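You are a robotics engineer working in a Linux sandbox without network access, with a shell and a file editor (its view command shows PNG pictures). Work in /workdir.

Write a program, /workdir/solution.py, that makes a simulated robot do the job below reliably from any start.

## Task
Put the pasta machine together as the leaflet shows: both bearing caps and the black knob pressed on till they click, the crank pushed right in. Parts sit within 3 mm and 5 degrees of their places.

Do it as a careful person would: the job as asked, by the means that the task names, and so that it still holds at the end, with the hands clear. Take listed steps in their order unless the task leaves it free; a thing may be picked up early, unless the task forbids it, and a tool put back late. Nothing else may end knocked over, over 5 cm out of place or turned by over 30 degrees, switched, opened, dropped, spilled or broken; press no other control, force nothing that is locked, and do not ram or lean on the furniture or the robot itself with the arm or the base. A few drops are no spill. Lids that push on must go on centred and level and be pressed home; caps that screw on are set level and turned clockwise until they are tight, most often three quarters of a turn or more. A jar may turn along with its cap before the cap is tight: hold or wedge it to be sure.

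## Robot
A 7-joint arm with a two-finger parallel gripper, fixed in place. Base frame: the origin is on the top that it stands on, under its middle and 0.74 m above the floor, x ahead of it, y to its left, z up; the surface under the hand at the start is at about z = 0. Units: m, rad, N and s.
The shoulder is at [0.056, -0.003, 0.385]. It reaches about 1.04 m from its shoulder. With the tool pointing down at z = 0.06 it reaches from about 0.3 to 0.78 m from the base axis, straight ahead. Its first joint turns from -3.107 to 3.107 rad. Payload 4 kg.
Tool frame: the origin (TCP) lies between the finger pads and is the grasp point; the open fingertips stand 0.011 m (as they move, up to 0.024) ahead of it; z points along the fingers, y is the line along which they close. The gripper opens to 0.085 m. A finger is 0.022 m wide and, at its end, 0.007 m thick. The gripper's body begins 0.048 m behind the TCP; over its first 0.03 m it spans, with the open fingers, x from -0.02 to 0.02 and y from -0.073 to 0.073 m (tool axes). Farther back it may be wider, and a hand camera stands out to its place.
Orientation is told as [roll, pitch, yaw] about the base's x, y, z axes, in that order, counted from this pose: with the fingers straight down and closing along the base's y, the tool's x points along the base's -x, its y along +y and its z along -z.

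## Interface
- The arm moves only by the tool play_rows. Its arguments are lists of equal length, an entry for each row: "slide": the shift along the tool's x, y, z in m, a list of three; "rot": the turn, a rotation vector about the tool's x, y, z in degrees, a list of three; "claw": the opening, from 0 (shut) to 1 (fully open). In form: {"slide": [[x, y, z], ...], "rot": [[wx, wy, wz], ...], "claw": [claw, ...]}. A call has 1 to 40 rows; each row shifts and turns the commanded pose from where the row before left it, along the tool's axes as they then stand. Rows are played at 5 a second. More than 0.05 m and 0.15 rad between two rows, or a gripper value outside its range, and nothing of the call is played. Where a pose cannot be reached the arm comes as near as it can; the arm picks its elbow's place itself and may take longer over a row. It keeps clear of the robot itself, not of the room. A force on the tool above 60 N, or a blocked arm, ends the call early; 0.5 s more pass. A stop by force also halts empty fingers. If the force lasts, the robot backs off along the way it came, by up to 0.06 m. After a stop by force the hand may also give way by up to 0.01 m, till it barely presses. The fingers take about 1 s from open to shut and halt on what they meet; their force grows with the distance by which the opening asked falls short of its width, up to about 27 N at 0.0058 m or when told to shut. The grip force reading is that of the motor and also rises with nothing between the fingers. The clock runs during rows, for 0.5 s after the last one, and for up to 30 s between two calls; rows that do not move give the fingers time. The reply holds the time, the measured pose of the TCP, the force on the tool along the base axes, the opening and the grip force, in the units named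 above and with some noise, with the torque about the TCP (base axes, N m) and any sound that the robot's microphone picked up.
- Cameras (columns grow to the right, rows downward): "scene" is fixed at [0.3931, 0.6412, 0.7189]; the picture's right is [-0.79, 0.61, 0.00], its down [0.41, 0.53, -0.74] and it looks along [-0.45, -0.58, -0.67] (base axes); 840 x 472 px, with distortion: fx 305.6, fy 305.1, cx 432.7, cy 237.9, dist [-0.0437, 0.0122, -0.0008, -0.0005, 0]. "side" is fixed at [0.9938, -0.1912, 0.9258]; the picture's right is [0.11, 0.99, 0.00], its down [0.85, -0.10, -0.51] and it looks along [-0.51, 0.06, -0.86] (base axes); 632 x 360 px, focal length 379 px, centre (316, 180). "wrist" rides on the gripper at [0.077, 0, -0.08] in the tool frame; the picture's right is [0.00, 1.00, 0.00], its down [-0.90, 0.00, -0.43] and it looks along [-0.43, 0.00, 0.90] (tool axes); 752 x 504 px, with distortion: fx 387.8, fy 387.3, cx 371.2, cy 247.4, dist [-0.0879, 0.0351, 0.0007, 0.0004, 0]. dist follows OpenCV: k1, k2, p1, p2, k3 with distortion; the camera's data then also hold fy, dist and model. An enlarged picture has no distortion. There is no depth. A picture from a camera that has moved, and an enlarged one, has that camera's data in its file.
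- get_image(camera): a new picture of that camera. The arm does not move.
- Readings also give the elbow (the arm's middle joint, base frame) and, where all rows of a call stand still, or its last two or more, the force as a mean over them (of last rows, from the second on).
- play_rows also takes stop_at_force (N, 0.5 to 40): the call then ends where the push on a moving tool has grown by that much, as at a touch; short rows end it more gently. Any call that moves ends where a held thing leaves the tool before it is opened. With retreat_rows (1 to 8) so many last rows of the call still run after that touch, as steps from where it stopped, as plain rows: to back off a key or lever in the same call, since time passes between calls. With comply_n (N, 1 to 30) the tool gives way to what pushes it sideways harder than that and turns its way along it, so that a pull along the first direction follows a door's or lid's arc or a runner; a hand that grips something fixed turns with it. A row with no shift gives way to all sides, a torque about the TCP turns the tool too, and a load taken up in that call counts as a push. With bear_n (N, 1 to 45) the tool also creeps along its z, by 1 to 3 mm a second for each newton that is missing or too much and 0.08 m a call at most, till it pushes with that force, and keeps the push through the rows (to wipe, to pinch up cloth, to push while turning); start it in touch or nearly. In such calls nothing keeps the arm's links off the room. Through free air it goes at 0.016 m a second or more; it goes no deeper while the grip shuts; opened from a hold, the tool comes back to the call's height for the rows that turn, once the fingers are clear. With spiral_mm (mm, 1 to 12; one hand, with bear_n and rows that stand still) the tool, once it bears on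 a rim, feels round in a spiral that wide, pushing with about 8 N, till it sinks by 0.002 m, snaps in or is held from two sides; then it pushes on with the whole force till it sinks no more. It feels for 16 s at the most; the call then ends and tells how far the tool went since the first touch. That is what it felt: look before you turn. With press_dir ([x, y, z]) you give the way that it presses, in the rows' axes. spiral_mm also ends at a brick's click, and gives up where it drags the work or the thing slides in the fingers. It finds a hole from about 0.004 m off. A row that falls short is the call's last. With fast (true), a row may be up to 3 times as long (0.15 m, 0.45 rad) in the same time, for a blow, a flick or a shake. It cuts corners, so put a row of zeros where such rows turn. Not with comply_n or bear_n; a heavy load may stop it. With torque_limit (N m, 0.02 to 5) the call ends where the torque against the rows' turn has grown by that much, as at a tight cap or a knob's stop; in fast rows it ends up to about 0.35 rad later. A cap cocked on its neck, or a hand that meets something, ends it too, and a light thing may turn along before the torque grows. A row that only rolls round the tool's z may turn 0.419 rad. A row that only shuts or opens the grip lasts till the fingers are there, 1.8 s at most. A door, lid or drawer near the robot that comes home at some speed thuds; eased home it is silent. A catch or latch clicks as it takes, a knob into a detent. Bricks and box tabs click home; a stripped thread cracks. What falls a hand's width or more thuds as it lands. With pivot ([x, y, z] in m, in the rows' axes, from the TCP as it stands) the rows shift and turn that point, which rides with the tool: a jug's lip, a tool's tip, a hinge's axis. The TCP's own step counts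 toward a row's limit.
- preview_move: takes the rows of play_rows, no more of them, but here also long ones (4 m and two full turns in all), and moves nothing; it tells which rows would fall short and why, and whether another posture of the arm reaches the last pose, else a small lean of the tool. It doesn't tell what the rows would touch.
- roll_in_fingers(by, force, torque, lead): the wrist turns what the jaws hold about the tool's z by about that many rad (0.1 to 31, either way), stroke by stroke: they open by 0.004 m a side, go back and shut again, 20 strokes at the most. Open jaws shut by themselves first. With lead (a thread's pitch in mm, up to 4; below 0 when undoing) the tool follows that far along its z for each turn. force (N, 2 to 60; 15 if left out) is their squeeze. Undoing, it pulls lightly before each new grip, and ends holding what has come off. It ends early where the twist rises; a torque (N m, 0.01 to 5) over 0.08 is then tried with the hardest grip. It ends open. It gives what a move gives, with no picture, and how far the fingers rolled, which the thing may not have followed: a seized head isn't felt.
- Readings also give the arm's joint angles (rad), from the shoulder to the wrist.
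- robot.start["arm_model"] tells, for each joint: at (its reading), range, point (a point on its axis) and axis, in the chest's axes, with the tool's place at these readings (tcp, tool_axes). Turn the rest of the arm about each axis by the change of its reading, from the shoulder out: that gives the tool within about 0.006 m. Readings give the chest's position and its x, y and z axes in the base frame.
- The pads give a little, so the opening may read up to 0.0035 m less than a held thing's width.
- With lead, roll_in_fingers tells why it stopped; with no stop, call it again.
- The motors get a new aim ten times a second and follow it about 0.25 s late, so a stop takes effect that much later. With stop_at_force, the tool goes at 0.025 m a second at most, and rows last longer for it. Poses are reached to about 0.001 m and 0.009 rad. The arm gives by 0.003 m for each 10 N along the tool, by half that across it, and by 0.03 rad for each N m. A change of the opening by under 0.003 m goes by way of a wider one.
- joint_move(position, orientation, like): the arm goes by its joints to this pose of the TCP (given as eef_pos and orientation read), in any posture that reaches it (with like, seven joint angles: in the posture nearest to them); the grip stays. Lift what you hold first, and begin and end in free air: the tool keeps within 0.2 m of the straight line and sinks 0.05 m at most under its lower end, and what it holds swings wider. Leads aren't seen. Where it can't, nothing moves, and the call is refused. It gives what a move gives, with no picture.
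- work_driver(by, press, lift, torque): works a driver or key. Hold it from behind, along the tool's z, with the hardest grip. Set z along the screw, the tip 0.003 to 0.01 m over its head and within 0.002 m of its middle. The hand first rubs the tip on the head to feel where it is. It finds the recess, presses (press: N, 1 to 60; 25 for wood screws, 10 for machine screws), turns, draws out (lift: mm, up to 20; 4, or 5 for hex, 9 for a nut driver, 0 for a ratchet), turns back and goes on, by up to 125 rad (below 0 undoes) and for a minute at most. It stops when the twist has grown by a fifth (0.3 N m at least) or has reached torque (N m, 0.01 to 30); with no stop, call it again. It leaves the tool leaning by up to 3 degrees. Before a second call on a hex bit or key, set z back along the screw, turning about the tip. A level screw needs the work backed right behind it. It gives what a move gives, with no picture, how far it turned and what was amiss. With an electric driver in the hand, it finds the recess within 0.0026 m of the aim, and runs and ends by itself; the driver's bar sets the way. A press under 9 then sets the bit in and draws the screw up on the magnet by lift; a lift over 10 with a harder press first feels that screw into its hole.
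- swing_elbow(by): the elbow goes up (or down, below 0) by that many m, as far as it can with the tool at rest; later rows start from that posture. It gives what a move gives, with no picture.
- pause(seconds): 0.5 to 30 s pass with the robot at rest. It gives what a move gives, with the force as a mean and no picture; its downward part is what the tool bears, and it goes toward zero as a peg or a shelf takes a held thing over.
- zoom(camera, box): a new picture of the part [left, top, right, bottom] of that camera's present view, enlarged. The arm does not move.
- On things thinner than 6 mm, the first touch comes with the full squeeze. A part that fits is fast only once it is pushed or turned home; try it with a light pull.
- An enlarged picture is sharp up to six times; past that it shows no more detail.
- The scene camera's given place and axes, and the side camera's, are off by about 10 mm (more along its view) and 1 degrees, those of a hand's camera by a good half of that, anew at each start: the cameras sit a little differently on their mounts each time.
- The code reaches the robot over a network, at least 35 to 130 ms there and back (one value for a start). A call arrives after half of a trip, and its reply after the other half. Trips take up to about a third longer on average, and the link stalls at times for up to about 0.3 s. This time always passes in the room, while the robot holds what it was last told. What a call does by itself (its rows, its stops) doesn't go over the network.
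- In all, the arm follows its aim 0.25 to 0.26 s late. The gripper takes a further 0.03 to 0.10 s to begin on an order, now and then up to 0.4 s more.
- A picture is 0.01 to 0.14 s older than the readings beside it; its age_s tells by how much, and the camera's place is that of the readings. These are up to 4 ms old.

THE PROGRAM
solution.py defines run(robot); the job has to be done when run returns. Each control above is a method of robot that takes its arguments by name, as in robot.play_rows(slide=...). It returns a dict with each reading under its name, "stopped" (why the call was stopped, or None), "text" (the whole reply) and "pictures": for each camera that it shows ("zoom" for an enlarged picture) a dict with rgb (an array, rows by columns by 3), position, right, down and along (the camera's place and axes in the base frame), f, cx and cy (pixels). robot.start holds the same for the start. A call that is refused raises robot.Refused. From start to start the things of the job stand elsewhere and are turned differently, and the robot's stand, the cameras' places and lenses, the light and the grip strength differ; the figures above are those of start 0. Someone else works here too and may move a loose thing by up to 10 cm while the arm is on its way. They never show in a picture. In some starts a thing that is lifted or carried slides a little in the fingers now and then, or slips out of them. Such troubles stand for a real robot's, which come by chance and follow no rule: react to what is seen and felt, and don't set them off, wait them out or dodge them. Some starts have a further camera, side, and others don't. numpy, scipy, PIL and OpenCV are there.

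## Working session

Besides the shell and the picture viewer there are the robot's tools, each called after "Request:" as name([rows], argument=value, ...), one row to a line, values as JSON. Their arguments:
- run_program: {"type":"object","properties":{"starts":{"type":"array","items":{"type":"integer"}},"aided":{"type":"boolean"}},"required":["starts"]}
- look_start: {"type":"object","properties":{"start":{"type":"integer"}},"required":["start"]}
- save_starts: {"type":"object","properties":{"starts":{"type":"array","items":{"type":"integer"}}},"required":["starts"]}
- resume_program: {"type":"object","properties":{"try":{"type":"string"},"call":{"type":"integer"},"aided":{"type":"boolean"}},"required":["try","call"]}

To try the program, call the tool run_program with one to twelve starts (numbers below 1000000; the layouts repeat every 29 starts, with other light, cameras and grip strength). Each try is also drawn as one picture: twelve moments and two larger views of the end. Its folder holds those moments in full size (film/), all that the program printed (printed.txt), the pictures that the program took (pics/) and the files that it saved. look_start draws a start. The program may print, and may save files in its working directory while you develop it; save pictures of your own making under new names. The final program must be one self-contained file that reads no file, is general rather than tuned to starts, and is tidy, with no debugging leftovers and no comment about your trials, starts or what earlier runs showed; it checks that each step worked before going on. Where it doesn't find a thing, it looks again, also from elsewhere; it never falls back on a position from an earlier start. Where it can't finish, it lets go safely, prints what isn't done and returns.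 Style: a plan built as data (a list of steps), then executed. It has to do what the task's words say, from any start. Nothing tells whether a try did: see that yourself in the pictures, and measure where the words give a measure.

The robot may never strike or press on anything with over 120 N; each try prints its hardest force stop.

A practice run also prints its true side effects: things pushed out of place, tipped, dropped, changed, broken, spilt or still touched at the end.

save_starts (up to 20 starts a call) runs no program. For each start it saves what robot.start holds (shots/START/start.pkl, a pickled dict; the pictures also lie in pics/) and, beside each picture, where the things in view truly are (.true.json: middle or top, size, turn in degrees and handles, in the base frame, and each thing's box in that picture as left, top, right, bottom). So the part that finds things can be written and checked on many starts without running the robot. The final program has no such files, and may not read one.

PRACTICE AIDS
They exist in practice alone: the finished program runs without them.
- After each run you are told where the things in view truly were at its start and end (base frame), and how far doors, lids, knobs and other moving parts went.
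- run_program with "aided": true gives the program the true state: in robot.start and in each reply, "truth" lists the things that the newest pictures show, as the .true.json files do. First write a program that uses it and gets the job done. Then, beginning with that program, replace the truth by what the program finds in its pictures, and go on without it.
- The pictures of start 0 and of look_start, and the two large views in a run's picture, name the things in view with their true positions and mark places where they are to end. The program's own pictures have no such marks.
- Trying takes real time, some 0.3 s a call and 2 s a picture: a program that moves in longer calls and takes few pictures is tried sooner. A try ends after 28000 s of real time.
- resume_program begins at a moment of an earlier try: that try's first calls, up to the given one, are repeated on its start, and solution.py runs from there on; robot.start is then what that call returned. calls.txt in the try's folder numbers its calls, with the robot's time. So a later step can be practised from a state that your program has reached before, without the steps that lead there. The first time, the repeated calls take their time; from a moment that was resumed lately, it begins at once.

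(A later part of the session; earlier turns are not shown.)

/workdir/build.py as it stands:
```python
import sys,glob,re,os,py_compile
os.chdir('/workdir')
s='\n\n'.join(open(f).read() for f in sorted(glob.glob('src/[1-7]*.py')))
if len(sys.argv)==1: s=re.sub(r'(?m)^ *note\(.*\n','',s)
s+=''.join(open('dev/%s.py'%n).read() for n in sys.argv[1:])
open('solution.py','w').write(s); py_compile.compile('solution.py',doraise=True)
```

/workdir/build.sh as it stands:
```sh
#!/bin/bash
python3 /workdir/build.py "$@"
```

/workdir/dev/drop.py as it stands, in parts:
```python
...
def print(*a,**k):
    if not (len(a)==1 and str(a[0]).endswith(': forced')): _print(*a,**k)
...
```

Request:
run_program(starts=[617,528,62,620], aided=true)

```text
start 617: the program ran to its end; ended at 937 s after 652 calls; force stops 0; side effects: none; picture: runs/047_start617/film.png
truly, at the start (base frame, m): crumb tray middle [0.396, 0.097, 0.01], turned 127.0 degrees; scraper middle [0.756, -0.234, 0.012], turned 147.0 degrees; steel roller middle [0.646, -0.326, 0.02], turned 60.0 degrees; scraper middle [0.712, -0.282, 0.012], turned 138.0 degrees; steel roller middle [0.616, -0.378, 0.02], turned 60.0 degrees; hopper middle [0.534, -0.47, 0.023], turned 125.0 degrees; hopper lid middle [0.329, 0.032, 0.017], turned 131.0 degrees; noodle attachment middle [0.231, -0.012, 0.026], turned 138.0 degrees; crank middle [0.194, -0.111, 0.009], turned 130.0 degrees; bearing cap middle [0.54, -0.081, 0.021], turned -116.0 degrees; bearing cap middle [0.513, -0.001, 0.021], turned -142.0 degrees; gap knob middle [0.617, -0.134, 0.01], turned -43.0 degrees; pasta machine frame middle [0.455, -0.172, 0.058], turned 135.0 degrees; roller rest middle [0.631, -0.352, 0.007], turned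 150.0 degrees
truly, at the end (base frame, m): crumb tray middle [0.435, -0.18, 0.02], turned 135.0 degrees; scraper middle [0.444, -0.17, 0.078], turned 135.0 degrees; steel roller middle [0.444, -0.171, 0.095], turned -135.0 degrees; scraper middle [0.425, -0.19, 0.078], turned 135.0 degrees; steel roller middle [0.425, -0.19, 0.095], turned 45.0 degrees; hopper middle [0.435, -0.18, 0.136], turned 135.0 degrees; hopper lid middle [0.435, -0.18, 0.169], turned 135.0 degrees; noodle attachment middle [0.485, -0.129, 0.066], turned 135.0 degrees; crank middle [0.329, -0.056, 0.056], turned 135.0 degrees; bearing cap middle [0.494, -0.24, 0.122], turned 135.0 degrees; bearing cap middle [0.376, -0.121, 0.122], turned 135.0 degrees; gap knob middle [0.523, -0.268, 0.105], turned -72.0 degrees; pasta machine frame middle [0.455, -0.172, 0.058], turned 135.0 degrees
456 noodle attachment onto the front pins: it is not to be seen at its place
The pasta machine is put together.

start 528: the program ran to its end; ended at 813 s after 571 calls; force stops 0; side effects: none; picture: runs/047_start528/film.png
truly, at the start (base frame, m): crumb tray middle [0.211, 0.336, 0.01], turned -170.0 degrees; scraper middle [0.693, 0.378, 0.012], turned 179.0 degrees; steel roller middle [0.687, 0.227, 0.02], turned 98.0 degrees; scraper middle [0.687, 0.311, 0.012], turned 169.0 degrees; steel roller middle [0.696, 0.168, 0.02], turned 98.0 degrees; hopper middle [0.622, 0.039, 0.023], turned 177.0 degrees; hopper lid middle [0.122, 0.251, 0.017], turned -180.0 degrees; noodle attachment middle [0.192, 0.157, 0.026], turned 167.0 degrees; crank middle [0.286, -0.025, 0.009], turned -148.0 degrees; bearing cap middle [0.47, 0.345, 0.021], turned -118.0 degrees; bearing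 cap middle [0.352, 0.318, 0.021], turned -76.0 degrees; gap knob middle [0.54, 0.356, 0.01], turned -4.0 degrees; pasta machine frame middle [0.444, 0.2, 0.058], turned -180.0 degrees
truly, at the end (base frame, m): crumb tray middle [0.435, 0.179, 0.02], turned -180.0 degrees; scraper middle [0.435, 0.194, 0.078], turned -180.0 degrees; steel roller middle [0.436, 0.193, 0.095], turned -90.0 degrees; scraper middle [0.435, 0.166, 0.078], turned -180.0 degrees; steel roller middle [0.435, 0.166, 0.095], turned 90.0 degrees; hopper middle [0.435, 0.18, 0.136], turned 180.0 degrees; hopper lid middle [0.435, 0.179, 0.169], turned 180.0 degrees; noodle attachment middle [0.435, 0.252, 0.066], turned 180.0 degrees; crank middle [0.272, 0.194, 0.056], turned 180.0 degrees; bearing cap middle [0.351, 0.18, 0.122], turned 180.0 degrees; bearing cap middle [0.519, 0.18, 0.122], turned 180.0 degrees; gap knob middle [0.56, 0.18, 0.105], turned -48.0 degrees; pasta machine frame middle [0.444, 0.2, 0.058], turned -180.0 degrees
The pasta machine is put together.

start 62: the program ran to its end; ended at 987 s after 657 calls; force stops 0; side effects: none; picture: runs/047_start62/film.png
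truly, at the start (base frame, m): crumb tray middle [0.377, 0.093, 0.01], turned 136.0 degrees; scraper middle [0.78, -0.253, 0.012], turned 137.0 degrees; steel roller middle [0.658, -0.342, 0.02], turned 43.0 degrees; scraper middle [0.73, -0.277, 0.012], turned 134.0 degrees; steel roller middle [0.614, -0.383, 0.02], turned 43.0 degrees; hopper middle [0.584, -0.46, 0.023], turned 134.0 degrees; hopper lid middle [0.326, 0.016, 0.017], turned 133.0 degrees; noodle attachment middle [0.25, -0.024, 0.026], turned 134.0 degrees; crank middle [0.198, -0.252, 0.009], turned 135.0 degrees; bearing cap middle [0.565, -0.051, 0.021], turned -137.0 degrees; bearing cap middle [0.466, -0.011, 0.021], turned -145.0 degrees; gap knob middle [0.616, -0.089, 0.01], turned -25.0 degrees; pasta machine frame middle [0.455, -0.173, 0.058], turned 135.0 degrees
truly, at the end (base frame, m): crumb tray middle [0.435, -0.18, 0.02], turned -45.0 degrees; scraper middle [0.445, -0.171, 0.078], turned -45.0 degrees; steel roller middle [0.444, -0.171, 0.095], turned -135.0 degrees; scraper middle [0.425, -0.19, 0.078], turned 135.0 degrees; steel roller middle [0.425, -0.19, 0.095], turned 45.0 degrees; hopper middle [0.435, -0.18, 0.136], turned 135.0 degrees; hopper lid middle [0.435, -0.18, 0.169], turned -45.0 degrees; noodle attachment middle [0.486, -0.13, 0.066], turned 135.0 degrees; crank middle [0.33, -0.055, 0.056], turned 135.0 degrees; bearing cap middle [0.375, -0.121, 0.122], turned 135.0 degrees; bearing cap middle [0.494, -0.24, 0.122], turned 135.0 degrees; gap knob middle [0.523, -0.269, 0.105], turned -46.0 degrees; pasta machine frame middle [0.455, -0.173, 0.058], turned 135.0 degrees
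456 noodle attachment onto the front pins: it does not go in
The pasta machine is put together.

start 620: the program ran to its end; ended at 1375 s after 581 calls; force stops 0; side effects: mill cap on the floor; picture: runs/047_start620/film.png
truly, at the start (base frame, m): crumb tray middle [0.371, 0.119, 0.01], turned 128.0 degrees; scraper middle [0.744, -0.236, 0.012], turned 123.0 degrees; steel roller middle [0.65, -0.334, 0.02], turned 61.0 degrees; scraper middle [0.704, -0.286, 0.012], turned 140.0 degrees; steel roller middle [0.621, -0.387, 0.02], turned 61.0 degrees; hopper middle [0.481, -0.474, 0.023], turned 133.0 degrees; hopper lid middle [0.287, 0.071, 0.017], turned 139.0 degrees; noodle attachment middle [0.194, 0.032, 0.026], turned 125.0 degrees; crank middle [0.132, -0.201, 0.009], turned 159.0 degrees; bearing cap middle [0.583, -0.098, 0.021], turned -115.0 degrees; bearing cap middle [0.465, -0.021, 0.021], turned -139.0 degrees; gap knob middle [0.625, -0.151, 0.01], turned -16.0 degrees; pasta machine frame middle [0.455, -0.172, 0.058], turned 135.0 degrees
truly, at the end (base frame, m): crumb tray middle [0.435, -0.181, 0.02], turned -45.0 degrees; scraper middle [0.444, -0.17, 0.078], turned 135.0 degrees; steel roller middle [0.425, -0.19, 0.095], turned 45.0 degrees; scraper middle [0.425, -0.19, 0.078], turned 135.0 degrees; steel roller middle [0.445, -0.172, 0.095], turned -135.0 degrees; hopper middle [0.481, -0.474, 0.023], turned 133.0 degrees; hopper lid middle [0.287, 0.071, 0.017], turned 139.0 degrees; noodle attachment middle [0.194, 0.032, 0.026], turned 125.0 degrees; crank middle [0.132, -0.201, 0.009], turned 159.0 degrees; bearing cap middle [0.583, -0.098, 0.021], turned -115.0 degrees; bearing cap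 middle [0.455, 0.377, -0.732], turned 81.0 degrees; gap knob middle [0.625, -0.151, 0.01], turned -16.0 degrees; pasta machine frame middle [0.455, -0.172, 0.058], turned 135.0 degrees; roller rest middle [0.636, -0.36, 0.007], turned 151.0 degrees; leaflet middle [0.288, -0.508, 0.133], turned 132.0 degrees
240 left bearing cap on till it clicks: it slipped out of the fingers
348 left bearing cap on till it clicks: the bearing cap was not found
456 left bearing cap on till it clicks: the bearing cap was not found
580 left bearing cap on till it clicks: the bearing cap was not found
Giving up: the bearing cap was not found
Not done: left bearing cap on till it clicks
Not done: right bearing cap on till it clicks
Not done: hopper onto the pins of the caps
Not done: lid onto the hopper
Not done: noodle attachment onto the front pins
Not done: crank right into its socket
Not done: knob on till it clicks
```

```bash
cd /workdir && cp tmp/final_046.py solution.py && grep -n -B12 -A6 -m1 "TROUBLE" runs/047_start620/log.txt | cut -c1-330; echo; grep -n -B14 -A8 -m1 "TROUBLE" runs/047_start617/log.txt | cut -c1-300; echo; grep -n -B16 -A3 -m1 "TROUBLE" runs/047_start62/log.txt | cut -c1-260; grep -h "left edge" runs/047_start*/log.txt | awk '{print}' | grep -v "\[-\?0\. *-\?0\. *-\?0\.\] \[" | cut -c1-100
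```

```text
185- 226 342s STEP left bearing cap on till it clicks
186- 226 342s grip 1.96 22.71 <[ 0.    0.   37.08] [180.   0.   0.]> [-0.05  0.89  0.    2.    0.    0.25  0.75] [-0.5   0.77  0.    1.67 -0.    0.7  -0.28]
187- 226 342s travel 0.17 0.14 [-0.24  0.79 -0.01  1.55  0.22  1.1   0.46] [-0.05  0.64  0.    1.99  0.    0.51  0.75]
188- 229 347s look bearing cap<[464.51 -20.02   0.  ] [-0.    0.   40.88]> #48 0.83 [[ 0.45 -0.16  0.  ] [-0.    0.    0.62]]
189- 230 348s travel 0.14 0.07 [-0.07  0.64 -0.01  1.99  0.01  0.51  0.74] [-0.05  0.82  0.    2.01  0.    0.32  0.76]
190- 233 350s look bearing cap<[464.22 -20.65  -0.  ] [-0.    0.   40.93]> #49 0.94 [[-0.3  -0.63 -0.  ] [ 0.   -0.    0.05]]
191- 236 355s closed 53.70 23.90 [0.1, -0.6, -0.8] [[ 0.23 -0.13 -0.22] [ 0.23  0.06 -0.07]] [-0.07  0.89 -0.01  2.    0.03  0.26  0.75]
192- 238 356s confirm 0.94 [[ 0.13 -0.23  0.08] [ 0.08  0.01 -0.11]] 0.94 [[-0.02 -0.23  0.26] [ 0.09  0.16 -0.2 ]]
193- 238 356s held bearing cap<[464.04 -20.26  10.21] [ 0.08 -0.01 41.05]> #50 0.94 [[ 0.13 -0.23  0.08] [ 0.08  0.01 -0.11]] 53.70 [-0.9, -0.6, 0.1]
194- 238 356s left edge [-13.58 -13.67  -0.  ] [-13.58 -13.67  -0.  ]
195- 238 356s travel 0.12 0.18 [-0.07  0.86 -0.02  2.    0.03  0.28  0.74] [-0.5   0.7   0.    1.64 -0.    0.8  -0.28]
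196- 240 359s STOPPED heard: thud, thud, thud | stopped: the held thing left the tool; the commanded pose is now the measured one [ 0.5  -0.18  0.16] [-0.38  0.69  0.01  1.74 -0.02  0.71  0.03]
197: 240 362s TROUBLE it slipped out of the fingers heard: thud, thud, thud | stopped: the held thing left the tool; the commanded pose is now the measured one 
198- 241 364s travel 0.30 0.57 [-0.38  0.48  0.02  1.58 -0.02  1.08  0.03] [ 0.   -0.22  0.    1.6   0.    1.32 -0.  ]
199- 244 369s frame check 0.89 (0.62 0.04)
200- 244 369s travel 0.57 0.45 [-0.02 -0.22 -0.01  1.6  -0.01  1.33  0.01] [-0.56  0.33  0.    1.4   0.    0.98  0.  ]
201- 247 373s travel 0.45 0.45 [-0.54  0.33  0.02  1.4  -0.01  0.98  0.01] [-0.21 -0.06  0.    1.8   0.    1.23 -0.  ]
202- 249 376s find pale 1.90 <[ 359.05 -444.1     0.  ] [  0.     0.   132.23]>
203- 249 376s find orange 1.92 <[285.65  72.25   0.  ] [  0.     0.   138.81]>

330- 436 581s held noodle attachment<[ 479.65 -135.5    63.15] [ 18.95  -0.07 135.37]> #90 0.87 [[-0.    0.03  0.03] [-0.08  0.    0.01]] 48.00 [-0.7, -0.5, -5.3]
331- 443 587s confirm 0.87 [[-0.08 -0.06 -0.09] [ 0.03 -0.05 -0.03]] 0.88 [[-0.07 -0.05 -0.11] [ 0.17 -0.06 -0.06]]
332- 443 587s held noodle attachment<[ 480.04 -134.87   56.29] [ 19.13  -0.1  135.22]> #91 0.87 [[-0.08 -0.06 -0.09] [ 0.03 -0.05 -0.03]] 48.00 [1.3, -1.7, -5.7]
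333- 443 587s entered 6 [[-0.46  0.17  2.72] [ 0.13 -0.03  0.13]] 
334- 445 588s confirm 0.88 [[0.08 0.16 0.03] [-0.02  0.04 -0.03]] 0.89 [[0.08 0.16 0.04] [ 0.05  0.04 -0.05]]
335- 445 588s held noodle attachment<[ 479.75 -135.35   55.01] [ 19.18  -0.19 135.05]> #92 0.88 [[0.08 0.16 0.03] [-0.02  0.04 -0.03]] 48.00 [-0.5, -2.7, 1.3]
336- 445 588s down [[-0.59  0.27  1.34] [ 0.18 -0.17  0.  ]]  [-0.22  1.04  0.03  1.28  0.05  1.29 -0.63]
337- 446 590s open 54.20 [-0.7, 0.9, -1.1] 
338- 447 592s travel 0.15 0.24 [-0.21  1.04  0.03  1.24  0.05  1.34 -0.63] [-0.24  0.44  0.    1.91  0.15  0.65 -0.66]
339- 453 599s travel 0.22 0.14 [-0.21  0.47  0.04  1.93  0.12  0.6  -0.63] [-0.15  0.89  0.    1.43  0.18  1.13  0.4 ]
340- 456 604s confirm 0.72 [[0.01 0.02 0.  ] [-0.   -0.    0.04]] 0.74 [[0.01 0.16 0.02] [-0.01 -0.01  0.08]]
341- 456 604s local [[0.01 0.02 0.  ] [-0.   -0.    0.04]] 0.72
342- 456 604s confirm 0.40 [[-0.1   0.41  0.69] [0.85 0.16 0.24]] 0.59 [[-0.7  -8.03  1.37] [-3.33  0.47  0.11]]
343- 456 604s seated noodle attachment<[ 493.22 -121.93   43.24] [ -7.13   0.24 135.21]> #93 #94 0.49 [[ -0.67 -10.41   3.05] [-7.13  0.26  0.12]]
344: 456 604s TROUBLE it is not to be seen at its place  
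345- 457 607s travel 0.30 0.57 [-0.15  0.68 -0.01  1.29  0.17  1.48  0.46] [ 0.   -0.22  0.    1.6   0.    1.32 -0.  ]
346- 459 610s frame check 0.82 (0.95 0.04)
347- 459 610s travel 0.57 0.46 [-0.01 -0.22 -0.01  1.59 -0.    1.33  0.01] [-0.56  0.33  0.    1.4   0.    0.98  0.  ]
348- 462 614s travel 0.46 0.45 [-0.55  0.33  0.01  1.39 -0.01  0.99  0.01] [-0.21 -0.06  0.    1.8   0.    1.23 -0.  ]
349- 464 616s find pale 1.92 <[ 330.57 -393.03    0.  ] [  0.     0.   131.48]>
350- 464 616s find red 1.40 None
351- 464 616s find black 1.95 <[ 615.6  -132.92    0.  ] [ 0.    0.   44.96]>
352- 464 616s find pale 1.87 <[ 259.89 -136.07    5.1 ] [ -2.4   -4.8  129.71]>

338- 432 634s entered 6 [[0.5  2.58 5.9 ] [-0.25 -0.51  0.13]] stopped in row 6: TOUCH
339- 434 636s confirm 0.83 [[-0.02  0.01 -0.03] [-0.02 -0.13  0.  ]] 0.83 [[-0.09 -0.04 -0.72] [-0.36 -0.58  0.07]]
340- 434 636s held noodle attachment<[ 477.29 -136.17   63.84] [ 18.95   0.21 136.05]> #94 0.83 [[-0.02  0.01 -0.03] [-0.02 -0.13  0.  ]] 48.10 [-0.3, -0.3, -5.0]
341- 441 642s confirm 0.79 [[0.05 0.2  0.05] [-0.13 -0.6  -0.03]] 0.83 [[ 0.23  0.17 -0.57] [-0.43 -1.4   0.03]]
342- 441 642s held noodle attachment<[ 478.89 -135.82   58.56] [ 18.92  -0.76 136.05]> #95 0.79 [[0.05 0.2  0.05] [-0.13 -0.6  -0.03]] 48.10 [1.2, -1.0, -5.6]
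343- 441 642s entered 6 [[-0.44  0.79  5.1 ] [-0.08 -0.89 -0.05]] stopped in row 6: TOUCH
344- 443 644s confirm 0.80 [[-0.01 -0.2  -0.06] [ 0.07 -0.33  0.04]] 0.84 [[-0.   -0.24 -0.76] [-0.21 -0.94  0.09]]
345- 443 644s held noodle attachment<[ 476.84 -135.25   63.94] [ 18.78   0.15 136.55]> #96 0.80 [[-0.01 -0.2  -0.06] [ 0.07 -0.33  0.04]] 48.10 [-0.6, -0.4, -4.9]
346- 448 648s confirm 0.80 [[ 0.01 -0.11 -0.05] [ 0.08 -0.23  0.02]] 0.85 [[-0.04 -0.17 -0.77] [-0.23 -0.82  0.1 ]]
347- 448 648s held noodle attachment<[ 477.64 -134.49   60.79] [ 19.41  -0.8  136.25]> #97 0.85 [[-0.04 -0.17 -0.77] [-0.23 -0.82  0.1 ]] 48.10 [1.5, -0.1, -3.5]
348- 448 648s entered 6 [[1.38 1.43 7.24] [ 0.42 -0.86  0.16]] stopped in row 5: TOUCH
349- 450 649s confirm 0.84 [[0.13 0.12 0.11] [-0.02 -0.05 -0.08]] 0.84 [[0.13 0.12 0.14] [ 0.   -0.06 -0.09]]
350- 450 649s held noodle attachment<[ 476.61 -137.19   62.96] [ 18.8    0.03 136.25]> #98 0.84 [[0.13 0.12 0.11] [-0.02 -0.05 -0.08]] 48.10 [-0.2, -0.4, -4.4]
351- 455 654s confirm 0.68 [[-0.16 -0.2  -0.08] [ 0.15 -1.38 -0.25]] 0.84 [[ 0.16 -0.06  0.8 ] [ 1.04 -2.46 -0.2 ]]
352- 455 654s held noodle attachment<[ 478.61 -135.64   57.  ] [ 17.94  -2.03 136.13]> #99 0.84 [[ 0.16 -0.06  0.8 ] [ 1.04 -2.46 -0.2 ]] 48.10 [2.1, 0.2, -2.6]
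353- 455 654s entered 6 [[-0.12  0.34  3.61] [-1.06 -2.06  0.41]] stopped in row 5: TOUCH
354: 456 655s TROUBLE it does not go in  
355- 456 655s grip 1.52 25.04 <[ 4.25 -0.   52.85] [180. -15. 180.]> [-0.2   0.97  0.    1.63 -0.21  0.77  2.72] [ 0.01  0.82  0.    1.9   0.79  0.61 -1.43]
356- 456 655s travel 0.24 0.24 [-0.11  0.9   0.08  1.5   0.15  1.07 -0.72] [-0.02  0.44  0.    1.91  0.15  0.67  2.27]
357- 461 678s confirm 0.84 [[-0.26  0.19 -0.34] [ 0.07 -0.43 -0.05]] 0.84 [[-0.25  0.19 -0.72] [-0.27 -0.72 -0.01]]
  50 106s left edge [ -0.27 -68.61  -0.  ] [ -0.27 -68.61  -0.  ]
 103 174s left edge [ -0.1  -26.05  -0.  ] [ -0.07 -18.05  -0.  ]
 139 224s left edge [ -0.31 -80.11  -0.  ] [-0.   -0.22 -0.  ]
 244 364s left edge [ -0.1  -24.34  -0.  ] [ -0.1  -24.34  -0.  ]
 292 427s left edge [ -0.22 -56.88  -0.  ] [ -0.11 -28.38  -0.  ]
 518 738s left edge [ -0.26 -65.93  -0.  ] [ -0.11 -28.53  -0.  ]
  51 100s left edge [-48.62 -48.19  -0.  ] [-41.23 -40.86  -0.  ]
 100 160s left edge [-2.74 -2.72 -0.  ] [-2.74 -2.72 -0.  ]
 137 208s left edge [-57.49 -56.97  -0.  ] [-0.23 -0.23 -0.  ]
 262 357s left edge [-18.23 -18.06  -0.  ] [-12.06 -11.95  -0.  ]
 306 415s left edge [-39.79 -39.44  -0.  ] [-6.84 -6.78 -0.  ]
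 608 875s left edge [-31.73 -31.45  -0.  ] [-25.63 -25.41  -0.  ]
  47 106s left edge [-36.67 -37.11  -0.  ] [-30.54 -30.91  -0.  ]
  95 181s left edge [-14.04 -14.21  -0.  ] [-14.04 -14.21  -0.  ]
 135 233s left edge [-50.86 -51.48  -0.  ] [-0.47 -0.47 -0.  ]
 245 387s left edge [-18.24 -18.46  -0.  ] [-12.26 -12.41  -0.  ]
 287 444s left edge [-43.43 -43.95  -0.  ] [-7.25 -7.34 -0.  ]
 510 775s left edge [-29.61 -29.96  -0.  ] [-29.61 -29.96  -0.  ]
 613 921s left edge [-56.73 -57.41  -0.  ] [-43.71 -44.23  -0.  ]
  45 100s left edge [-55.74 -56.09  -0.  ] [-55.74 -56.09  -0.  ]
  93 173s left edge [-3.2  -3.22 -0.  ] [-3.2  -3.22 -0.  ]
 129 221s left edge [-56.28 -56.64  -0.  ] [-21.15 -21.28  -0.  ]
 238 356s left edge [-13.58 -13.67  -0.  ] [-13.58 -13.67  -0.  ]
```

```bash
cd /workdir && ./build.sh && python3 tmp/lint.py | grep -v shadows; awk 'length>120' solution.py | wc -l; grep -n "note(\|traceback\|open(" solution.py; cp solution.py tmp/final_048.py; rm -rf src_v8; cp -r src src_v8; diff tmp/final_046.py solution.py; python3 -c "import solution; print(len(solution.PLAN))"
```

```text
unused top ['run']
undefined []
unused attrs set()
2099 lines
0
1165a1166
> ROOM_IN_FRONT = 0.08               # how far behind the foremost things a part is far enough from the table's edge
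1284a1286,1292
>     def way_from_edge(self, part):
>         """The shift that would take a part far enough from the table's front edge."""
>         if self.table is None:
>             return np.zeros(3)
>         axes, low, _ = self.table
>         return axes[:3, Y] * max(0, low[Y] + ROOM_IN_FRONT - carry(inv(axes), part.skin)[:, Y].min())
> 
1460a1469,1478
>     def leave_edge(self):
>         """Brings the held part back from the table's edge before it is raised, as far as there is room."""
>         way, points = self.bench.way_from_edge(self.load), carry(self.in_hand, self.held.kind.shape.skin)
>         if norm(way) > 20 * MM:
>             line = straight(self.aim, pose(way) @ self.aim, 10)
>             path = list(itertools.takewhile(lambda T: within_reach(T) and self.room(T) > 10, line))
>             while path and self.bench.clearance(carry(path[-1], points), TABLE) < 21:
>                 path.pop()
>             self.go(path)
> 
1816a1835
>         hand.leave_edge()
2000c2019
<         """The part of this kind to take next. One that has gone astray comes first."""
---
>         """The part of this kind to take next: one that has gone astray, else the one farther from the table's edge."""
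2005c2024
<         return min(parts, key=lambda part: norm(part.pose[:3, 3]))
---
>         return min(parts, key=lambda part: (norm(bench.way_from_edge(part)), norm(part.pose[:3, 3])))
12
```

Request:
run_program(starts=[624,625,626,627,628,629,630,631,632,633,634,635], aided=false)

```text
start 624: the program ran to its end; ended at 1572 s after 868 calls; force stops 0; side effects: none; picture: runs/048_start624/film.png
truly, at the start (base frame, m): crumb tray middle [0.428, 0.085, 0.01], turned 131.0 degrees; scraper middle [0.766, -0.286, 0.012], turned 136.0 degrees; steel roller middle [0.684, -0.354, 0.02], turned 48.0 degrees; scraper middle [0.685, -0.138, 0.012], turned 134.0 degrees; steel roller middle [0.644, -0.398, 0.02], turned 48.0 degrees; hopper middle [0.536, -0.433, 0.023], turned 137.0 degrees; hopper lid middle [0.304, 0.071, 0.017], turned 136.0 degrees; noodle attachment middle [0.247, -0.014, 0.026], turned 125.0 degrees; crank middle [0.199, -0.211, 0.009], turned 97.0 degrees; bearing cap middle [0.493, -0.052, 0.021], turned -138.0 degrees; bearing cap middle [0.55, -0.095, 0.021], turned -125.0 degrees; gap knob middle [0.642, -0.179, 0.01], turned -37.0 degrees
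truly, at the end (base frame, m): crumb tray middle [0.433, -0.18, 0.02], turned 135.0 degrees; scraper middle [0.425, -0.19, 0.078], turned 135.0 degrees; steel roller middle [0.444, -0.17, 0.095], turned -135.0 degrees; scraper middle [0.444, -0.17, 0.078], turned 135.0 degrees; steel roller middle [0.425, -0.19, 0.095], turned 45.0 degrees; hopper middle [0.435, -0.18, 0.136], turned 135.0 degrees; hopper lid middle [0.435, -0.179, 0.169], turned -45.0 degrees; noodle attachment middle [0.485, -0.13, 0.066], turned 135.0 degrees; crank middle [0.329, -0.056, 0.056], turned 135.0 degrees; bearing cap middle [0.494, -0.24, 0.122], turned 135.0 degrees; bearing cap middle [0.376, -0.121, 0.122], turned 135.0 degrees; gap knob middle [0.523, -0.268, 0.105], turned -67.0 degrees; pasta machine frame middle [0.455, -0.172, 0.058], turned 135.0 degrees
crumb tray between the rails: it slipped out of the fingers
crumb tray between the rails: it slipped out of the fingers
crumb tray between the rails: it slipped out of the fingers
rear scraper into its slots: it is no longer in the fingers
rear scraper into its slots: it slipped out of the fingers
rear scraper into its slots: it slipped out of the fingers
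right bearing cap on till it clicks: it is not where it was
The pasta machine is put together.

start 625: the program ran to its end; ended at 802 s after 570 calls; force stops 0; side effects: none; picture: runs/048_start625/film.png
truly, at the start (base frame, m): crumb tray middle [0.358, 0.126, 0.01], turned 152.0 degrees; scraper middle [0.736, -0.239, 0.012], turned 140.0 degrees; steel roller middle [0.661, -0.308, 0.02], turned 47.0 degrees; scraper middle [0.731, -0.295, 0.012], turned 133.0 degrees; steel roller middle [0.62, -0.352, 0.02], turned 47.0 degrees; hopper middle [0.556, -0.451, 0.023], turned 144.0 degrees; hopper lid middle [0.306, 0.031, 0.017], turned 128.0 degrees; noodle attachment middle [0.231, -0.006, 0.026], turned 137.0 degrees; crank middle [0.22, -0.205, 0.009], turned 134.0 degrees; bearing cap middle [0.588, -0.083, 0.021], turned -119.0 degrees; bearing cap middle [0.467, 0.035, 0.021], turned -114.0 degrees; gap knob middle [0.628, -0.152, 0.01], turned -26.0 degrees; pasta machine frame middle [0.455, -0.172, 0.058], turned 135.0 degrees; roller rest middle [0.641, -0.33, 0.007], turned 137.0 degrees
truly, at the end (base frame, m): crumb tray middle [0.435, -0.18, 0.02], turned -45.0 degrees; scraper middle [0.445, -0.171, 0.078], turned 135.0 degrees; steel roller middle [0.444, -0.171, 0.095], turned -135.0 degrees; scraper middle [0.425, -0.19, 0.078], turned 135.0 degrees; steel roller middle [0.424, -0.189, 0.095], turned 45.0 degrees; hopper middle [0.435, -0.18, 0.136], turned 135.0 degrees; hopper lid middle [0.436, -0.181, 0.169], turned -45.0 degrees; noodle attachment middle [0.485, -0.129, 0.066], turned 135.0 degrees; crank middle [0.329, -0.056, 0.056], turned 135.0 degrees; bearing cap middle [0.376, -0.121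, 0.122], turned 135.0 degrees; bearing cap middle [0.494, -0.24, 0.122], turned 135.0 degrees; gap knob middle [0.523, -0.269, 0.105], turned -61.0 degrees; pasta machine frame middle [0.455, -0.172, 0.058], turned 135.0 degrees
The pasta machine is put together.

start 626: the program ran to its end; ended at 834 s after 589 calls; force stops 0; side effects: none; picture: runs/048_start626/film.png
truly, at the start (base frame, m): crumb tray middle [0.367, 0.141, 0.01], turned 131.0 degrees; scraper middle [0.775, -0.27, 0.012], turned 121.0 degrees; steel roller middle [0.673, -0.332, 0.02], turned 57.0 degrees; scraper middle [0.716, -0.288, 0.012], turned 135.0 degrees; steel roller middle [0.641, -0.383, 0.02], turned 57.0 degrees; hopper middle [0.504, -0.467, 0.023], turned 141.0 degrees; hopper lid middle [0.317, 0.039, 0.017], turned 125.0 degrees; noodle attachment middle [0.226, -0.02, 0.026], turned 135.0 degrees; crank middle [0.187, -0.281, 0.009], turned 101.0 degrees; bearing cap middle [0.59, -0.095, 0.021], turned -114.0 degrees; bearing cap middle [0.461, -0.022, 0.021], turned -123.0 degrees; gap knob middle [0.68, -0.164, 0.01], turned -75.0 degrees; pasta machine frame middle [0.455, -0.172, 0.058], turned 135.0 degrees; roller rest middle [0.658, -0.357, 0.007], turned 147.0 degrees; leaflet middle [0.369, -0.581, 0.133], turned 137.0 degrees
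truly, at the end (base frame, m): crumb tray middle [0.437, -0.181, 0.02], turned 135.0 degrees; scraper middle [0.445, -0.171, 0.078], turned -45.0 degrees; steel roller middle [0.445, -0.171, 0.095], turned -135.0 degrees; scraper middle [0.426, -0.19, 0.078], turned 135.0 degrees; steel roller middle [0.426, -0.191, 0.095], turned 45.0 degrees; hopper middle [0.434, -0.18, 0.136], turned 135.0 degrees; hopper lid middle [0.434, -0.179, 0.169], turned -45.0 degrees; noodle attachment middle [0.485, -0.13, 0.066], turned 135.0 degrees; crank middle [0.329, -0.056, 0.056], turned 135.0 degrees; bearing cap middle [0.376, -0.121, 0.122], turned 135.0 degrees; bearing cap middle [0.494, -0.24, 0.122], turned 135.0 degrees; gap knob middle [0.523, -0.269, 0.105], turned -105.0 degrees; pasta machine frame middle [0.455, -0.172, 0.058], turned 135.0 degrees
The pasta machine is put together.

start 627: the program ran to its end; ended at 925 s after 603 calls; force stops 0; side effects: none; picture: runs/048_start627/film.png
truly, at the start (base frame, m): crumb tray middle [0.343, 0.142, 0.01], turned 135.0 degrees; scraper middle [0.751, -0.236, 0.012], turned 139.0 degrees; steel roller middle [0.64, -0.334, 0.02], turned 46.0 degrees; scraper middle [0.719, -0.293, 0.012], turned 124.0 degrees; steel roller middle [0.598, -0.377, 0.02], turned 46.0 degrees; hopper middle [0.521, -0.453, 0.023], turned 124.0 degrees; hopper lid middle [0.321, 0.042, 0.017], turned 140.0 degrees; noodle attachment middle [0.219, 0.021, 0.026], turned 127.0 degrees; crank middle [0.158, -0.141, 0.009], turned 148.0 degrees; bearing cap middle [0.557, -0.118, 0.021], turned -127.0 degrees; bearing cap middle [0.514, -0.004, 0.021], turned -114.0 degrees; gap knob middle [0.634,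 -0.172, 0.01], turned -52.0 degrees; pasta machine frame middle [0.455, -0.172, 0.058], turned 135.0 degrees; roller rest middle [0.619, -0.355, 0.007], turned 136.0 degrees
truly, at the end (base frame, m): crumb tray middle [0.436, -0.181, 0.02], turned -45.0 degrees; scraper middle [0.445, -0.17, 0.078], turned 135.0 degrees; steel roller middle [0.445, -0.172, 0.095], turned -135.0 degrees; scraper middle [0.426, -0.19, 0.078], turned 135.0 degrees; steel roller middle [0.425, -0.19, 0.095], turned 45.0 degrees; hopper middle [0.435, -0.18, 0.136], turned 135.0 degrees; hopper lid middle [0.436, -0.18, 0.169], turned -45.0 degrees; noodle attachment middle [0.486, -0.13, 0.066], turned 135.0 degrees; crank middle [0.329, -0.055, 0.056], turned 135.0 degrees; bearing cap middle [0.494, -0.24, 0.122], turned 135.0 degrees; bearing cap middle [0.376, -0.121, 0.122], turned 135.0 degrees; gap knob middle [0.523, -0.269, 0.105], turned -83.0 degrees; pasta machine frame middle [0.455, -0.172, 0.058], turned 135.0 degrees
lid onto the hopper: there is no clear way
The pasta machine is put together.

start 628: the program ran to its end; ended at 823 s after 560 calls; force stops 0; side effects: none; picture: runs/048_start628/film.png
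truly, at the start (base frame, m): crumb tray middle [0.406, 0.065, 0.01], turned 136.0 degrees; scraper middle [0.765, -0.278, 0.012], turned 130.0 degrees; steel roller middle [0.677, -0.325, 0.02], turned 39.0 degrees; scraper middle [0.716, -0.288, 0.012], turned 135.0 degrees; steel roller middle [0.63, -0.363, 0.02], turned 39.0 degrees; hopper middle [0.564, -0.478, 0.023], turned 145.0 degrees; hopper lid middle [0.305, 0.023, 0.017], turned 138.0 degrees; noodle attachment middle [0.197, 0.013, 0.026], turned 129.0 degrees; crank middle [0.123, -0.224, 0.009], turned 119.0 degrees; bearing cap middle [0.522, -0.086, 0.021], turned -136.0 degrees; bearing cap middle [0.539, -0.036, 0.021], turned -140.0 degrees; gap knob middle [0.648, -0.175, 0.01], turned -42.0 degrees; pasta machine frame middle [0.455, -0.172, 0.058], turned 135.0 degrees; roller rest middle [0.654, -0.344, 0.007], turned 129.0 degrees
truly, at the end (base frame, m): crumb tray middle [0.435, -0.181, 0.02], turned -45.0 degrees; scraper middle [0.445, -0.171, 0.078], turned -45.0 degrees; steel roller middle [0.444, -0.171, 0.095], turned -135.0 degrees; scraper middle [0.426, -0.19, 0.078], turned 135.0 degrees; steel roller middle [0.426, -0.19, 0.095], turned 45.0 degrees; hopper middle [0.435, -0.18, 0.136], turned 135.0 degrees; hopper lid middle [0.435, -0.18, 0.169], turned 135.0 degrees; noodle attachment middle [0.485, -0.129, 0.066], turned 135.0 degrees; crank middle [0.329, -0.056, 0.056], turned 135.0 degrees; bearing cap middle [0.494, -0.24, 0.122], turned 135.0 degrees; bearing cap middle [0.376, -0.121, 0.122], turned 135.0 degrees; gap knob middle [0.523, -0.269, 0.105], turned -80.0 degrees; pasta machine frame middle [0.455, -0.172, 0.058], turned 135.0 degrees
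The pasta machine is put together.

start 629: the program ran to its end; ended at 932 s after 651 calls; force stops 0; side effects: none; picture: runs/048_start629/film.png
truly, at the start (base frame, m): crumb tray middle [0.364, 0.161, 0.01], turned 135.0 degrees; scraper middle [0.753, -0.265, 0.012], turned 138.0 degrees; steel roller middle [0.685, -0.358, 0.02], turned 59.0 degrees; scraper middle [0.718, -0.291, 0.012], turned 132.0 degrees; steel roller middle [0.654, -0.409, 0.02], turned 59.0 degrees; hopper middle [0.504, -0.415, 0.023], turned 126.0 degrees; hopper lid middle [0.314, 0.042, 0.017], turned 132.0 degrees; noodle attachment middle [0.201, -0.001, 0.026], turned 136.0 degrees; crank middle [0.19, -0.124, 0.009], turned 137.0 degrees; bearing cap middle [0.581, -0.081, 0.021], turned -102.0 degrees; bearing cap middle [0.506, -0.053, 0.021], turned -157.0 degrees; gap knob middle [0.64, -0.175, 0.01], turned -21.0 degrees; pasta machine frame middle [0.455, -0.173, 0.058], turned 135.0 degrees; leaflet middle [0.421, -0.576, 0.133], turned 134.0 degrees
truly, at the end (base frame, m): crumb tray middle [0.436, -0.182, 0.02], turned 135.0 degrees; scraper middle [0.444, -0.171, 0.078], turned -45.0 degrees; steel roller middle [0.444, -0.17, 0.095], turned -135.0 degrees; scraper middle [0.425, -0.19, 0.078], turned 135.0 degrees; steel roller middle [0.425, -0.19, 0.095], turned 45.0 degrees; hopper middle [0.435, -0.18, 0.136], turned 135.0 degrees; hopper lid middle [0.435, -0.18, 0.169], turned -45.0 degrees; noodle attachment middle [0.485, -0.129, 0.066], turned 135.0 degrees; crank middle [0.33, -0.055, 0.056], turned 135.0 degrees; bearing cap middle [0.376, -0.121, 0.122], turned 135.0 degrees; bearing cap middle [0.494, -0.24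, 0.122], turned 135.0 degrees; gap knob middle [0.523, -0.269, 0.105], turned -59.0 degrees; pasta machine frame middle [0.455, -0.173, 0.058], turned 135.0 degrees
crank right into its socket: it does not go in
The pasta machine is put together.

start 630: the program ran to its end; ended at 795 s after 548 calls; force stops 0; side effects: none; picture: runs/048_start630/film.png
truly, at the start (base frame, m): crumb tray middle [0.329, 0.159, 0.01], turned 143.0 degrees; scraper middle [0.761, -0.234, 0.012], turned 144.0 degrees; steel roller middle [0.689, -0.386, 0.02], turned 42.0 degrees; scraper middle [0.709, -0.29, 0.012], turned 131.0 degrees; steel roller middle [0.645, -0.426, 0.02], turned 42.0 degrees; hopper middle [0.551, -0.434, 0.023], turned 134.0 degrees; hopper lid middle [0.292, 0.078, 0.017], turned 133.0 degrees; noodle attachment middle [0.222, -0.007, 0.026], turned 141.0 degrees; crank middle [0.138, -0.232, 0.009], turned 120.0 degrees; bearing cap middle [0.585, -0.106, 0.021], turned -108.0 degrees; bearing cap middle [0.431, 0.018, 0.021], turned -171.0 degrees; gap knob middle [0.635, -0.146, 0.01], turned -47.0 degrees; pasta machine frame middle [0.455, -0.173, 0.058], turned 135.0 degrees
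truly, at the end (base frame, m): crumb tray middle [0.435, -0.18, 0.02], turned -45.0 degrees; scraper middle [0.444, -0.17, 0.078], turned 135.0 degrees; steel roller middle [0.444, -0.171, 0.095], turned -135.0 degrees; scraper middle [0.426, -0.191, 0.078], turned 135.0 degrees; steel roller middle [0.425, -0.19, 0.095], turned 45.0 degrees; hopper middle [0.435, -0.18, 0.136], turned 135.0 degrees; hopper lid middle [0.434, -0.18, 0.169], turned -45.0 degrees; noodle attachment middle [0.486, -0.13, 0.066], turned 135.0 degrees; crank middle [0.329, -0.056, 0.056], turned 135.0 degrees; bearing cap middle [0.375, -0.121, 0.122], turned 135.0 degrees; bearing cap middle [0.494, -0.24, 0.122], turned 135.0 degrees; gap knob middle [0.523, -0.269, 0.105], turned -69.0 degrees; pasta machine frame middle [0.455, -0.173, 0.058], turned 135.0 degrees
The pasta machine is put together.

start 631: the program ran to its end; ended at 998 s after 641 calls; force stops 0; side effects: none; picture: runs/048_start631/film.png
truly, at the start (base frame, m): crumb tray middle [0.331, 0.144, 0.01], turned 135.0 degrees; scraper middle [0.782, -0.302, 0.012], turned 135.0 degrees; steel roller middle [0.691, -0.344, 0.02], turned 42.0 degrees; scraper middle [0.726, -0.299, 0.012], turned 136.0 degrees; steel roller middle [0.647, -0.384, 0.02], turned 42.0 degrees; hopper middle [0.565, -0.459, 0.023], turned 119.0 degrees; hopper lid middle [0.317, 0.053, 0.017], turned 135.0 degrees; noodle attachment middle [0.224, 0.005, 0.026], turned 141.0 degrees; crank middle [0.123, -0.186, 0.009], turned 160.0 degrees; bearing cap middle [0.566, -0.098, 0.021], turned -117.0 degrees; bearing cap middle [0.503, -0.046, 0.021], turned -141.0 degrees; gap knob middle [0.65, -0.186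, 0.01], turned -18.0 degrees; pasta machine frame middle [0.455, -0.172, 0.058], turned 135.0 degrees
truly, at the end (base frame, m): crumb tray middle [0.434, -0.179, 0.02], turned -45.0 degrees; scraper middle [0.445, -0.171, 0.078], turned -45.0 degrees; steel roller middle [0.444, -0.171, 0.095], turned -135.0 degrees; scraper middle [0.426, -0.191, 0.078], turned 135.0 degrees; steel roller middle [0.426, -0.191, 0.095], turned 45.0 degrees; hopper middle [0.435, -0.18, 0.136], turned 135.0 degrees; hopper lid middle [0.435, -0.18, 0.169], turned -45.0 degrees; noodle attachment middle [0.486, -0.13, 0.066], turned 135.0 degrees; crank middle [0.329, -0.056, 0.056], turned 135.0 degrees; bearing cap middle [0.376, -0.121, 0.122], turned 135.0 degrees; bearing cap middle [0.494, -0.24, 0.122], turned 136.0 degrees; gap knob middle [0.523, -0.268, 0.105], turned -46.0 degrees; pasta machine frame middle [0.455, -0.172, 0.058], turned 135.0 degrees
rear scraper into its slots: it slipped out of the fingers
The pasta machine is put together.

start 632: the program ran to its end; ended at 824 s after 573 calls; force stops 0; side effects: none; picture: runs/048_start632/film.png
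truly, at the start (base frame, m): crumb tray middle [0.364, 0.118, 0.01], turned 143.0 degrees; scraper middle [0.751, -0.24, 0.012], turned 121.0 degrees; steel roller middle [0.665, -0.343, 0.02], turned 22.0 degrees; scraper middle [0.716, -0.288, 0.012], turned 135.0 degrees; steel roller middle [0.609, -0.366, 0.02], turned 22.0 degrees; hopper middle [0.563, -0.473, 0.023], turned 139.0 degrees; hopper lid middle [0.324, 0.034, 0.017], turned 131.0 degrees; noodle attachment middle [0.206, 0.028, 0.026], turned 125.0 degrees; crank middle [0.167, -0.266, 0.009], turned 132.0 degrees; bearing cap middle [0.568, -0.051, 0.021], turned -117.0 degrees; bearing cap middle [0.501, -0.018, 0.021], turned -136.0 degrees; gap knob middle [0.629, -0.114, 0.01], turned -61.0 degrees; pasta machine frame middle [0.455, -0.172, 0.058], turned 135.0 degrees
truly, at the end (base frame, m): crumb tray middle [0.435, -0.18, 0.02], turned -45.0 degrees; scraper middle [0.445, -0.171, 0.078], turned 135.0 degrees; steel roller middle [0.444, -0.171, 0.095], turned -135.0 degrees; scraper middle [0.425, -0.19, 0.078], turned 135.0 degrees; steel roller middle [0.426, -0.19, 0.095], turned 45.0 degrees; hopper middle [0.435, -0.18, 0.137], turned 135.0 degrees; hopper lid middle [0.435, -0.18, 0.169], turned -45.0 degrees; noodle attachment middle [0.486, -0.13, 0.066], turned 135.0 degrees; crank middle [0.329, -0.055, 0.056], turned 135.0 degrees; bearing cap middle [0.376, -0.121, 0.122], turned 135.0 degrees; bearing cap middle [0.495, -0.24, 0.123], turned 135.0 degrees; gap knob middle [0.523, -0.269, 0.105], turned -91.0 degrees; pasta machine frame middle [0.455, -0.172, 0.058], turned 135.0 degrees
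The pasta machine is put together.

start 633: the program ran to its end; ended at 933 s after 606 calls; force stops 0; side effects: none; picture: runs/048_start633/film.png
truly, at the start (base frame, m): crumb tray middle [0.374, 0.122, 0.01], turned 140.0 degrees; scraper middle [0.759, -0.249, 0.012], turned 146.0 degrees; steel roller middle [0.678, -0.37, 0.02], turned 56.0 degrees; scraper middle [0.698, -0.279, 0.012], turned 129.0 degrees; steel roller middle [0.644, -0.419, 0.02], turned 56.0 degrees; hopper middle [0.547, -0.439, 0.023], turned 134.0 degrees; hopper lid middle [0.315, 0.045, 0.017], turned 146.0 degrees; noodle attachment middle [0.191, 0.03, 0.026], turned 133.0 degrees; crank middle [0.179, -0.116, 0.009], turned 130.0 degrees; bearing cap middle [0.562, -0.054, 0.021], turned -158.0 degrees; bearing cap middle [0.513, 0.018, 0.021], turned -123.0 degrees; gap knob middle [0.662, -0.165, 0.01], turned -43.0 degrees; pasta machine frame middle [0.455, -0.172, 0.058], turned 135.0 degrees
truly, at the end (base frame, m): crumb tray middle [0.436, -0.181, 0.02], turned -45.0 degrees; scraper middle [0.444, -0.17, 0.078], turned 135.0 degrees; steel roller middle [0.425, -0.19, 0.095], turned 45.0 degrees; scraper middle [0.425, -0.19, 0.078], turned 135.0 degrees; steel roller middle [0.445, -0.172, 0.095], turned -135.0 degrees; hopper middle [0.435, -0.181, 0.136], turned 135.0 degrees; hopper lid middle [0.435, -0.18, 0.169], turned -45.0 degrees; noodle attachment middle [0.486, -0.13, 0.066], turned 135.0 degrees; crank middle [0.33, -0.055, 0.056], turned 135.0 degrees; bearing cap middle [0.494, -0.24, 0.122], turned 135.0 degrees; bearing cap middle [0.376, -0.121, 0.122], turned 135.0 degrees; gap knob middle [0.523, -0.269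, 0.105], turned -74.0 degrees; pasta machine frame middle [0.455, -0.172, 0.058], turned 135.0 degrees
front roller into its slots: it is not where it was
The pasta machine is put together.

start 634: the program ran to its end; ended at 798 s after 563 calls; force stops 0; side effects: none; picture: runs/048_start634/film.png
truly, at the start (base frame, m): crumb tray middle [0.355, 0.138, 0.01], turned 135.0 degrees; scraper middle [0.757, -0.218, 0.012], turned 135.0 degrees; steel roller middle [0.664, -0.357, 0.02], turned 51.0 degrees; scraper middle [0.692, -0.286, 0.012], turned 144.0 degrees; steel roller middle [0.627, -0.404, 0.02], turned 51.0 degrees; hopper middle [0.574, -0.475, 0.023], turned 131.0 degrees; hopper lid middle [0.29, 0.082, 0.017], turned 135.0 degrees; noodle attachment middle [0.231, -0.013, 0.026], turned 134.0 degrees; crank middle [0.22, -0.196, 0.009], turned 154.0 degrees; bearing cap middle [0.594, -0.088, 0.021], turned -133.0 degrees; bearing cap middle [0.475, -0.014, 0.021], turned -132.0 degrees; gap knob middle [0.623, -0.16, 0.01], turned -44.0 degrees
truly, at the end (base frame, m): crumb tray middle [0.434, -0.18, 0.02], turned -45.0 degrees; scraper middle [0.444, -0.171, 0.078], turned 135.0 degrees; steel roller middle [0.444, -0.17, 0.095], turned -135.0 degrees; scraper middle [0.425, -0.19, 0.078], turned 135.0 degrees; steel roller middle [0.425, -0.189, 0.095], turned 45.0 degrees; hopper middle [0.435, -0.18, 0.137], turned 135.0 degrees; hopper lid middle [0.435, -0.18, 0.169], turned -45.0 degrees; noodle attachment middle [0.486, -0.13, 0.066], turned 135.0 degrees; crank middle [0.329, -0.056, 0.056], turned 135.0 degrees; bearing cap middle [0.376, -0.121, 0.122], turned 135.0 degrees; bearing cap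 middle [0.495, -0.24, 0.123], turned 135.0 degrees; gap knob middle [0.523, -0.269, 0.105], turned -67.0 degrees; pasta machine frame middle [0.455, -0.172, 0.058], turned 135.0 degrees
The pasta machine is put together.

start 635: the program ran to its end; ended at 810 s after 570 calls; force stops 0; side effects: none; picture: runs/048_start635/film.png
truly, at the start (base frame, m): crumb tray middle [0.416, 0.075, 0.01], turned 127.0 degrees; scraper middle [0.787, -0.269, 0.012], turned 139.0 degrees; steel roller middle [0.709, -0.361, 0.02], turned 45.0 degrees; scraper middle [0.722, -0.284, 0.012], turned 140.0 degrees; steel roller middle [0.667, -0.403, 0.02], turned 45.0 degrees; hopper middle [0.542, -0.502, 0.023], turned 135.0 degrees; hopper lid middle [0.309, 0.046, 0.017], turned 147.0 degrees; noodle attachment middle [0.209, 0.0, 0.026], turned 140.0 degrees; crank middle [0.221, -0.195, 0.009], turned 117.0 degrees; bearing cap middle [0.607, -0.082, 0.021], turned -144.0 degrees; bearing cap middle [0.507, -0.072, 0.021], turned -138.0 degrees; gap knob middle [0.599, -0.281, 0.01], turned -79.0 degrees; pasta machine frame middle [0.455, -0.172, 0.058], turned 135.0 degrees
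truly, at the end (base frame, m): crumb tray middle [0.436, -0.181, 0.02], turned 135.0 degrees; scraper middle [0.445, -0.171, 0.078], turned -45.0 degrees; steel roller middle [0.444, -0.171, 0.095], turned -135.0 degrees; scraper middle [0.425, -0.189, 0.078], turned 135.0 degrees; steel roller middle [0.425, -0.19, 0.095], turned 45.0 degrees; hopper middle [0.435, -0.18, 0.136], turned 135.0 degrees; hopper lid middle [0.435, -0.179, 0.169], turned -45.0 degrees; noodle attachment middle [0.485, -0.129, 0.066], turned 135.0 degrees; crank middle [0.33, -0.055, 0.056], turned 135.0 degrees; bearing cap middle [0.376, -0.121, 0.122], turned 135.0 degrees; bearing cap middle [0.494, -0.24, 0.122], turned 135.0 degrees; gap knob middle [0.523, -0.269, 0.105], turned -87.0 degrees; pasta machine frame middle [0.455, -0.172, 0.058], turned 135.0 degrees
The pasta machine is put together.
```

```bash
cd /workdir && cmp solution.py tmp/final_048.py && cmp solution.py runs/048_start635/solution.py && echo same && grep -n -i "note(\|pickle\|truth\|open(\|debug\|trial run\|start [0-9]" solution.py; python3 - <<'EOF'
import cv2,numpy as np
ims=[]
for n in range(624,636):
    im=cv2.imread(f'runs/048_start{n}/film.png')
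    import glob
    last=cv2.imread(sorted(glob.glob(f'runs/048_start{n}/film/*.png'))[-1])
    last=cv2.resize(last,(480,300)); cv2.putText(last,str(n),(5,35),0,0.7,(0,255,255),2); ims.append(last)
cv2.imwrite('tmp/b.png',np.vstack([np.hstack(ims[i:i+4]) for i in (0,4,8)]))
EOF
```

```text
same
```

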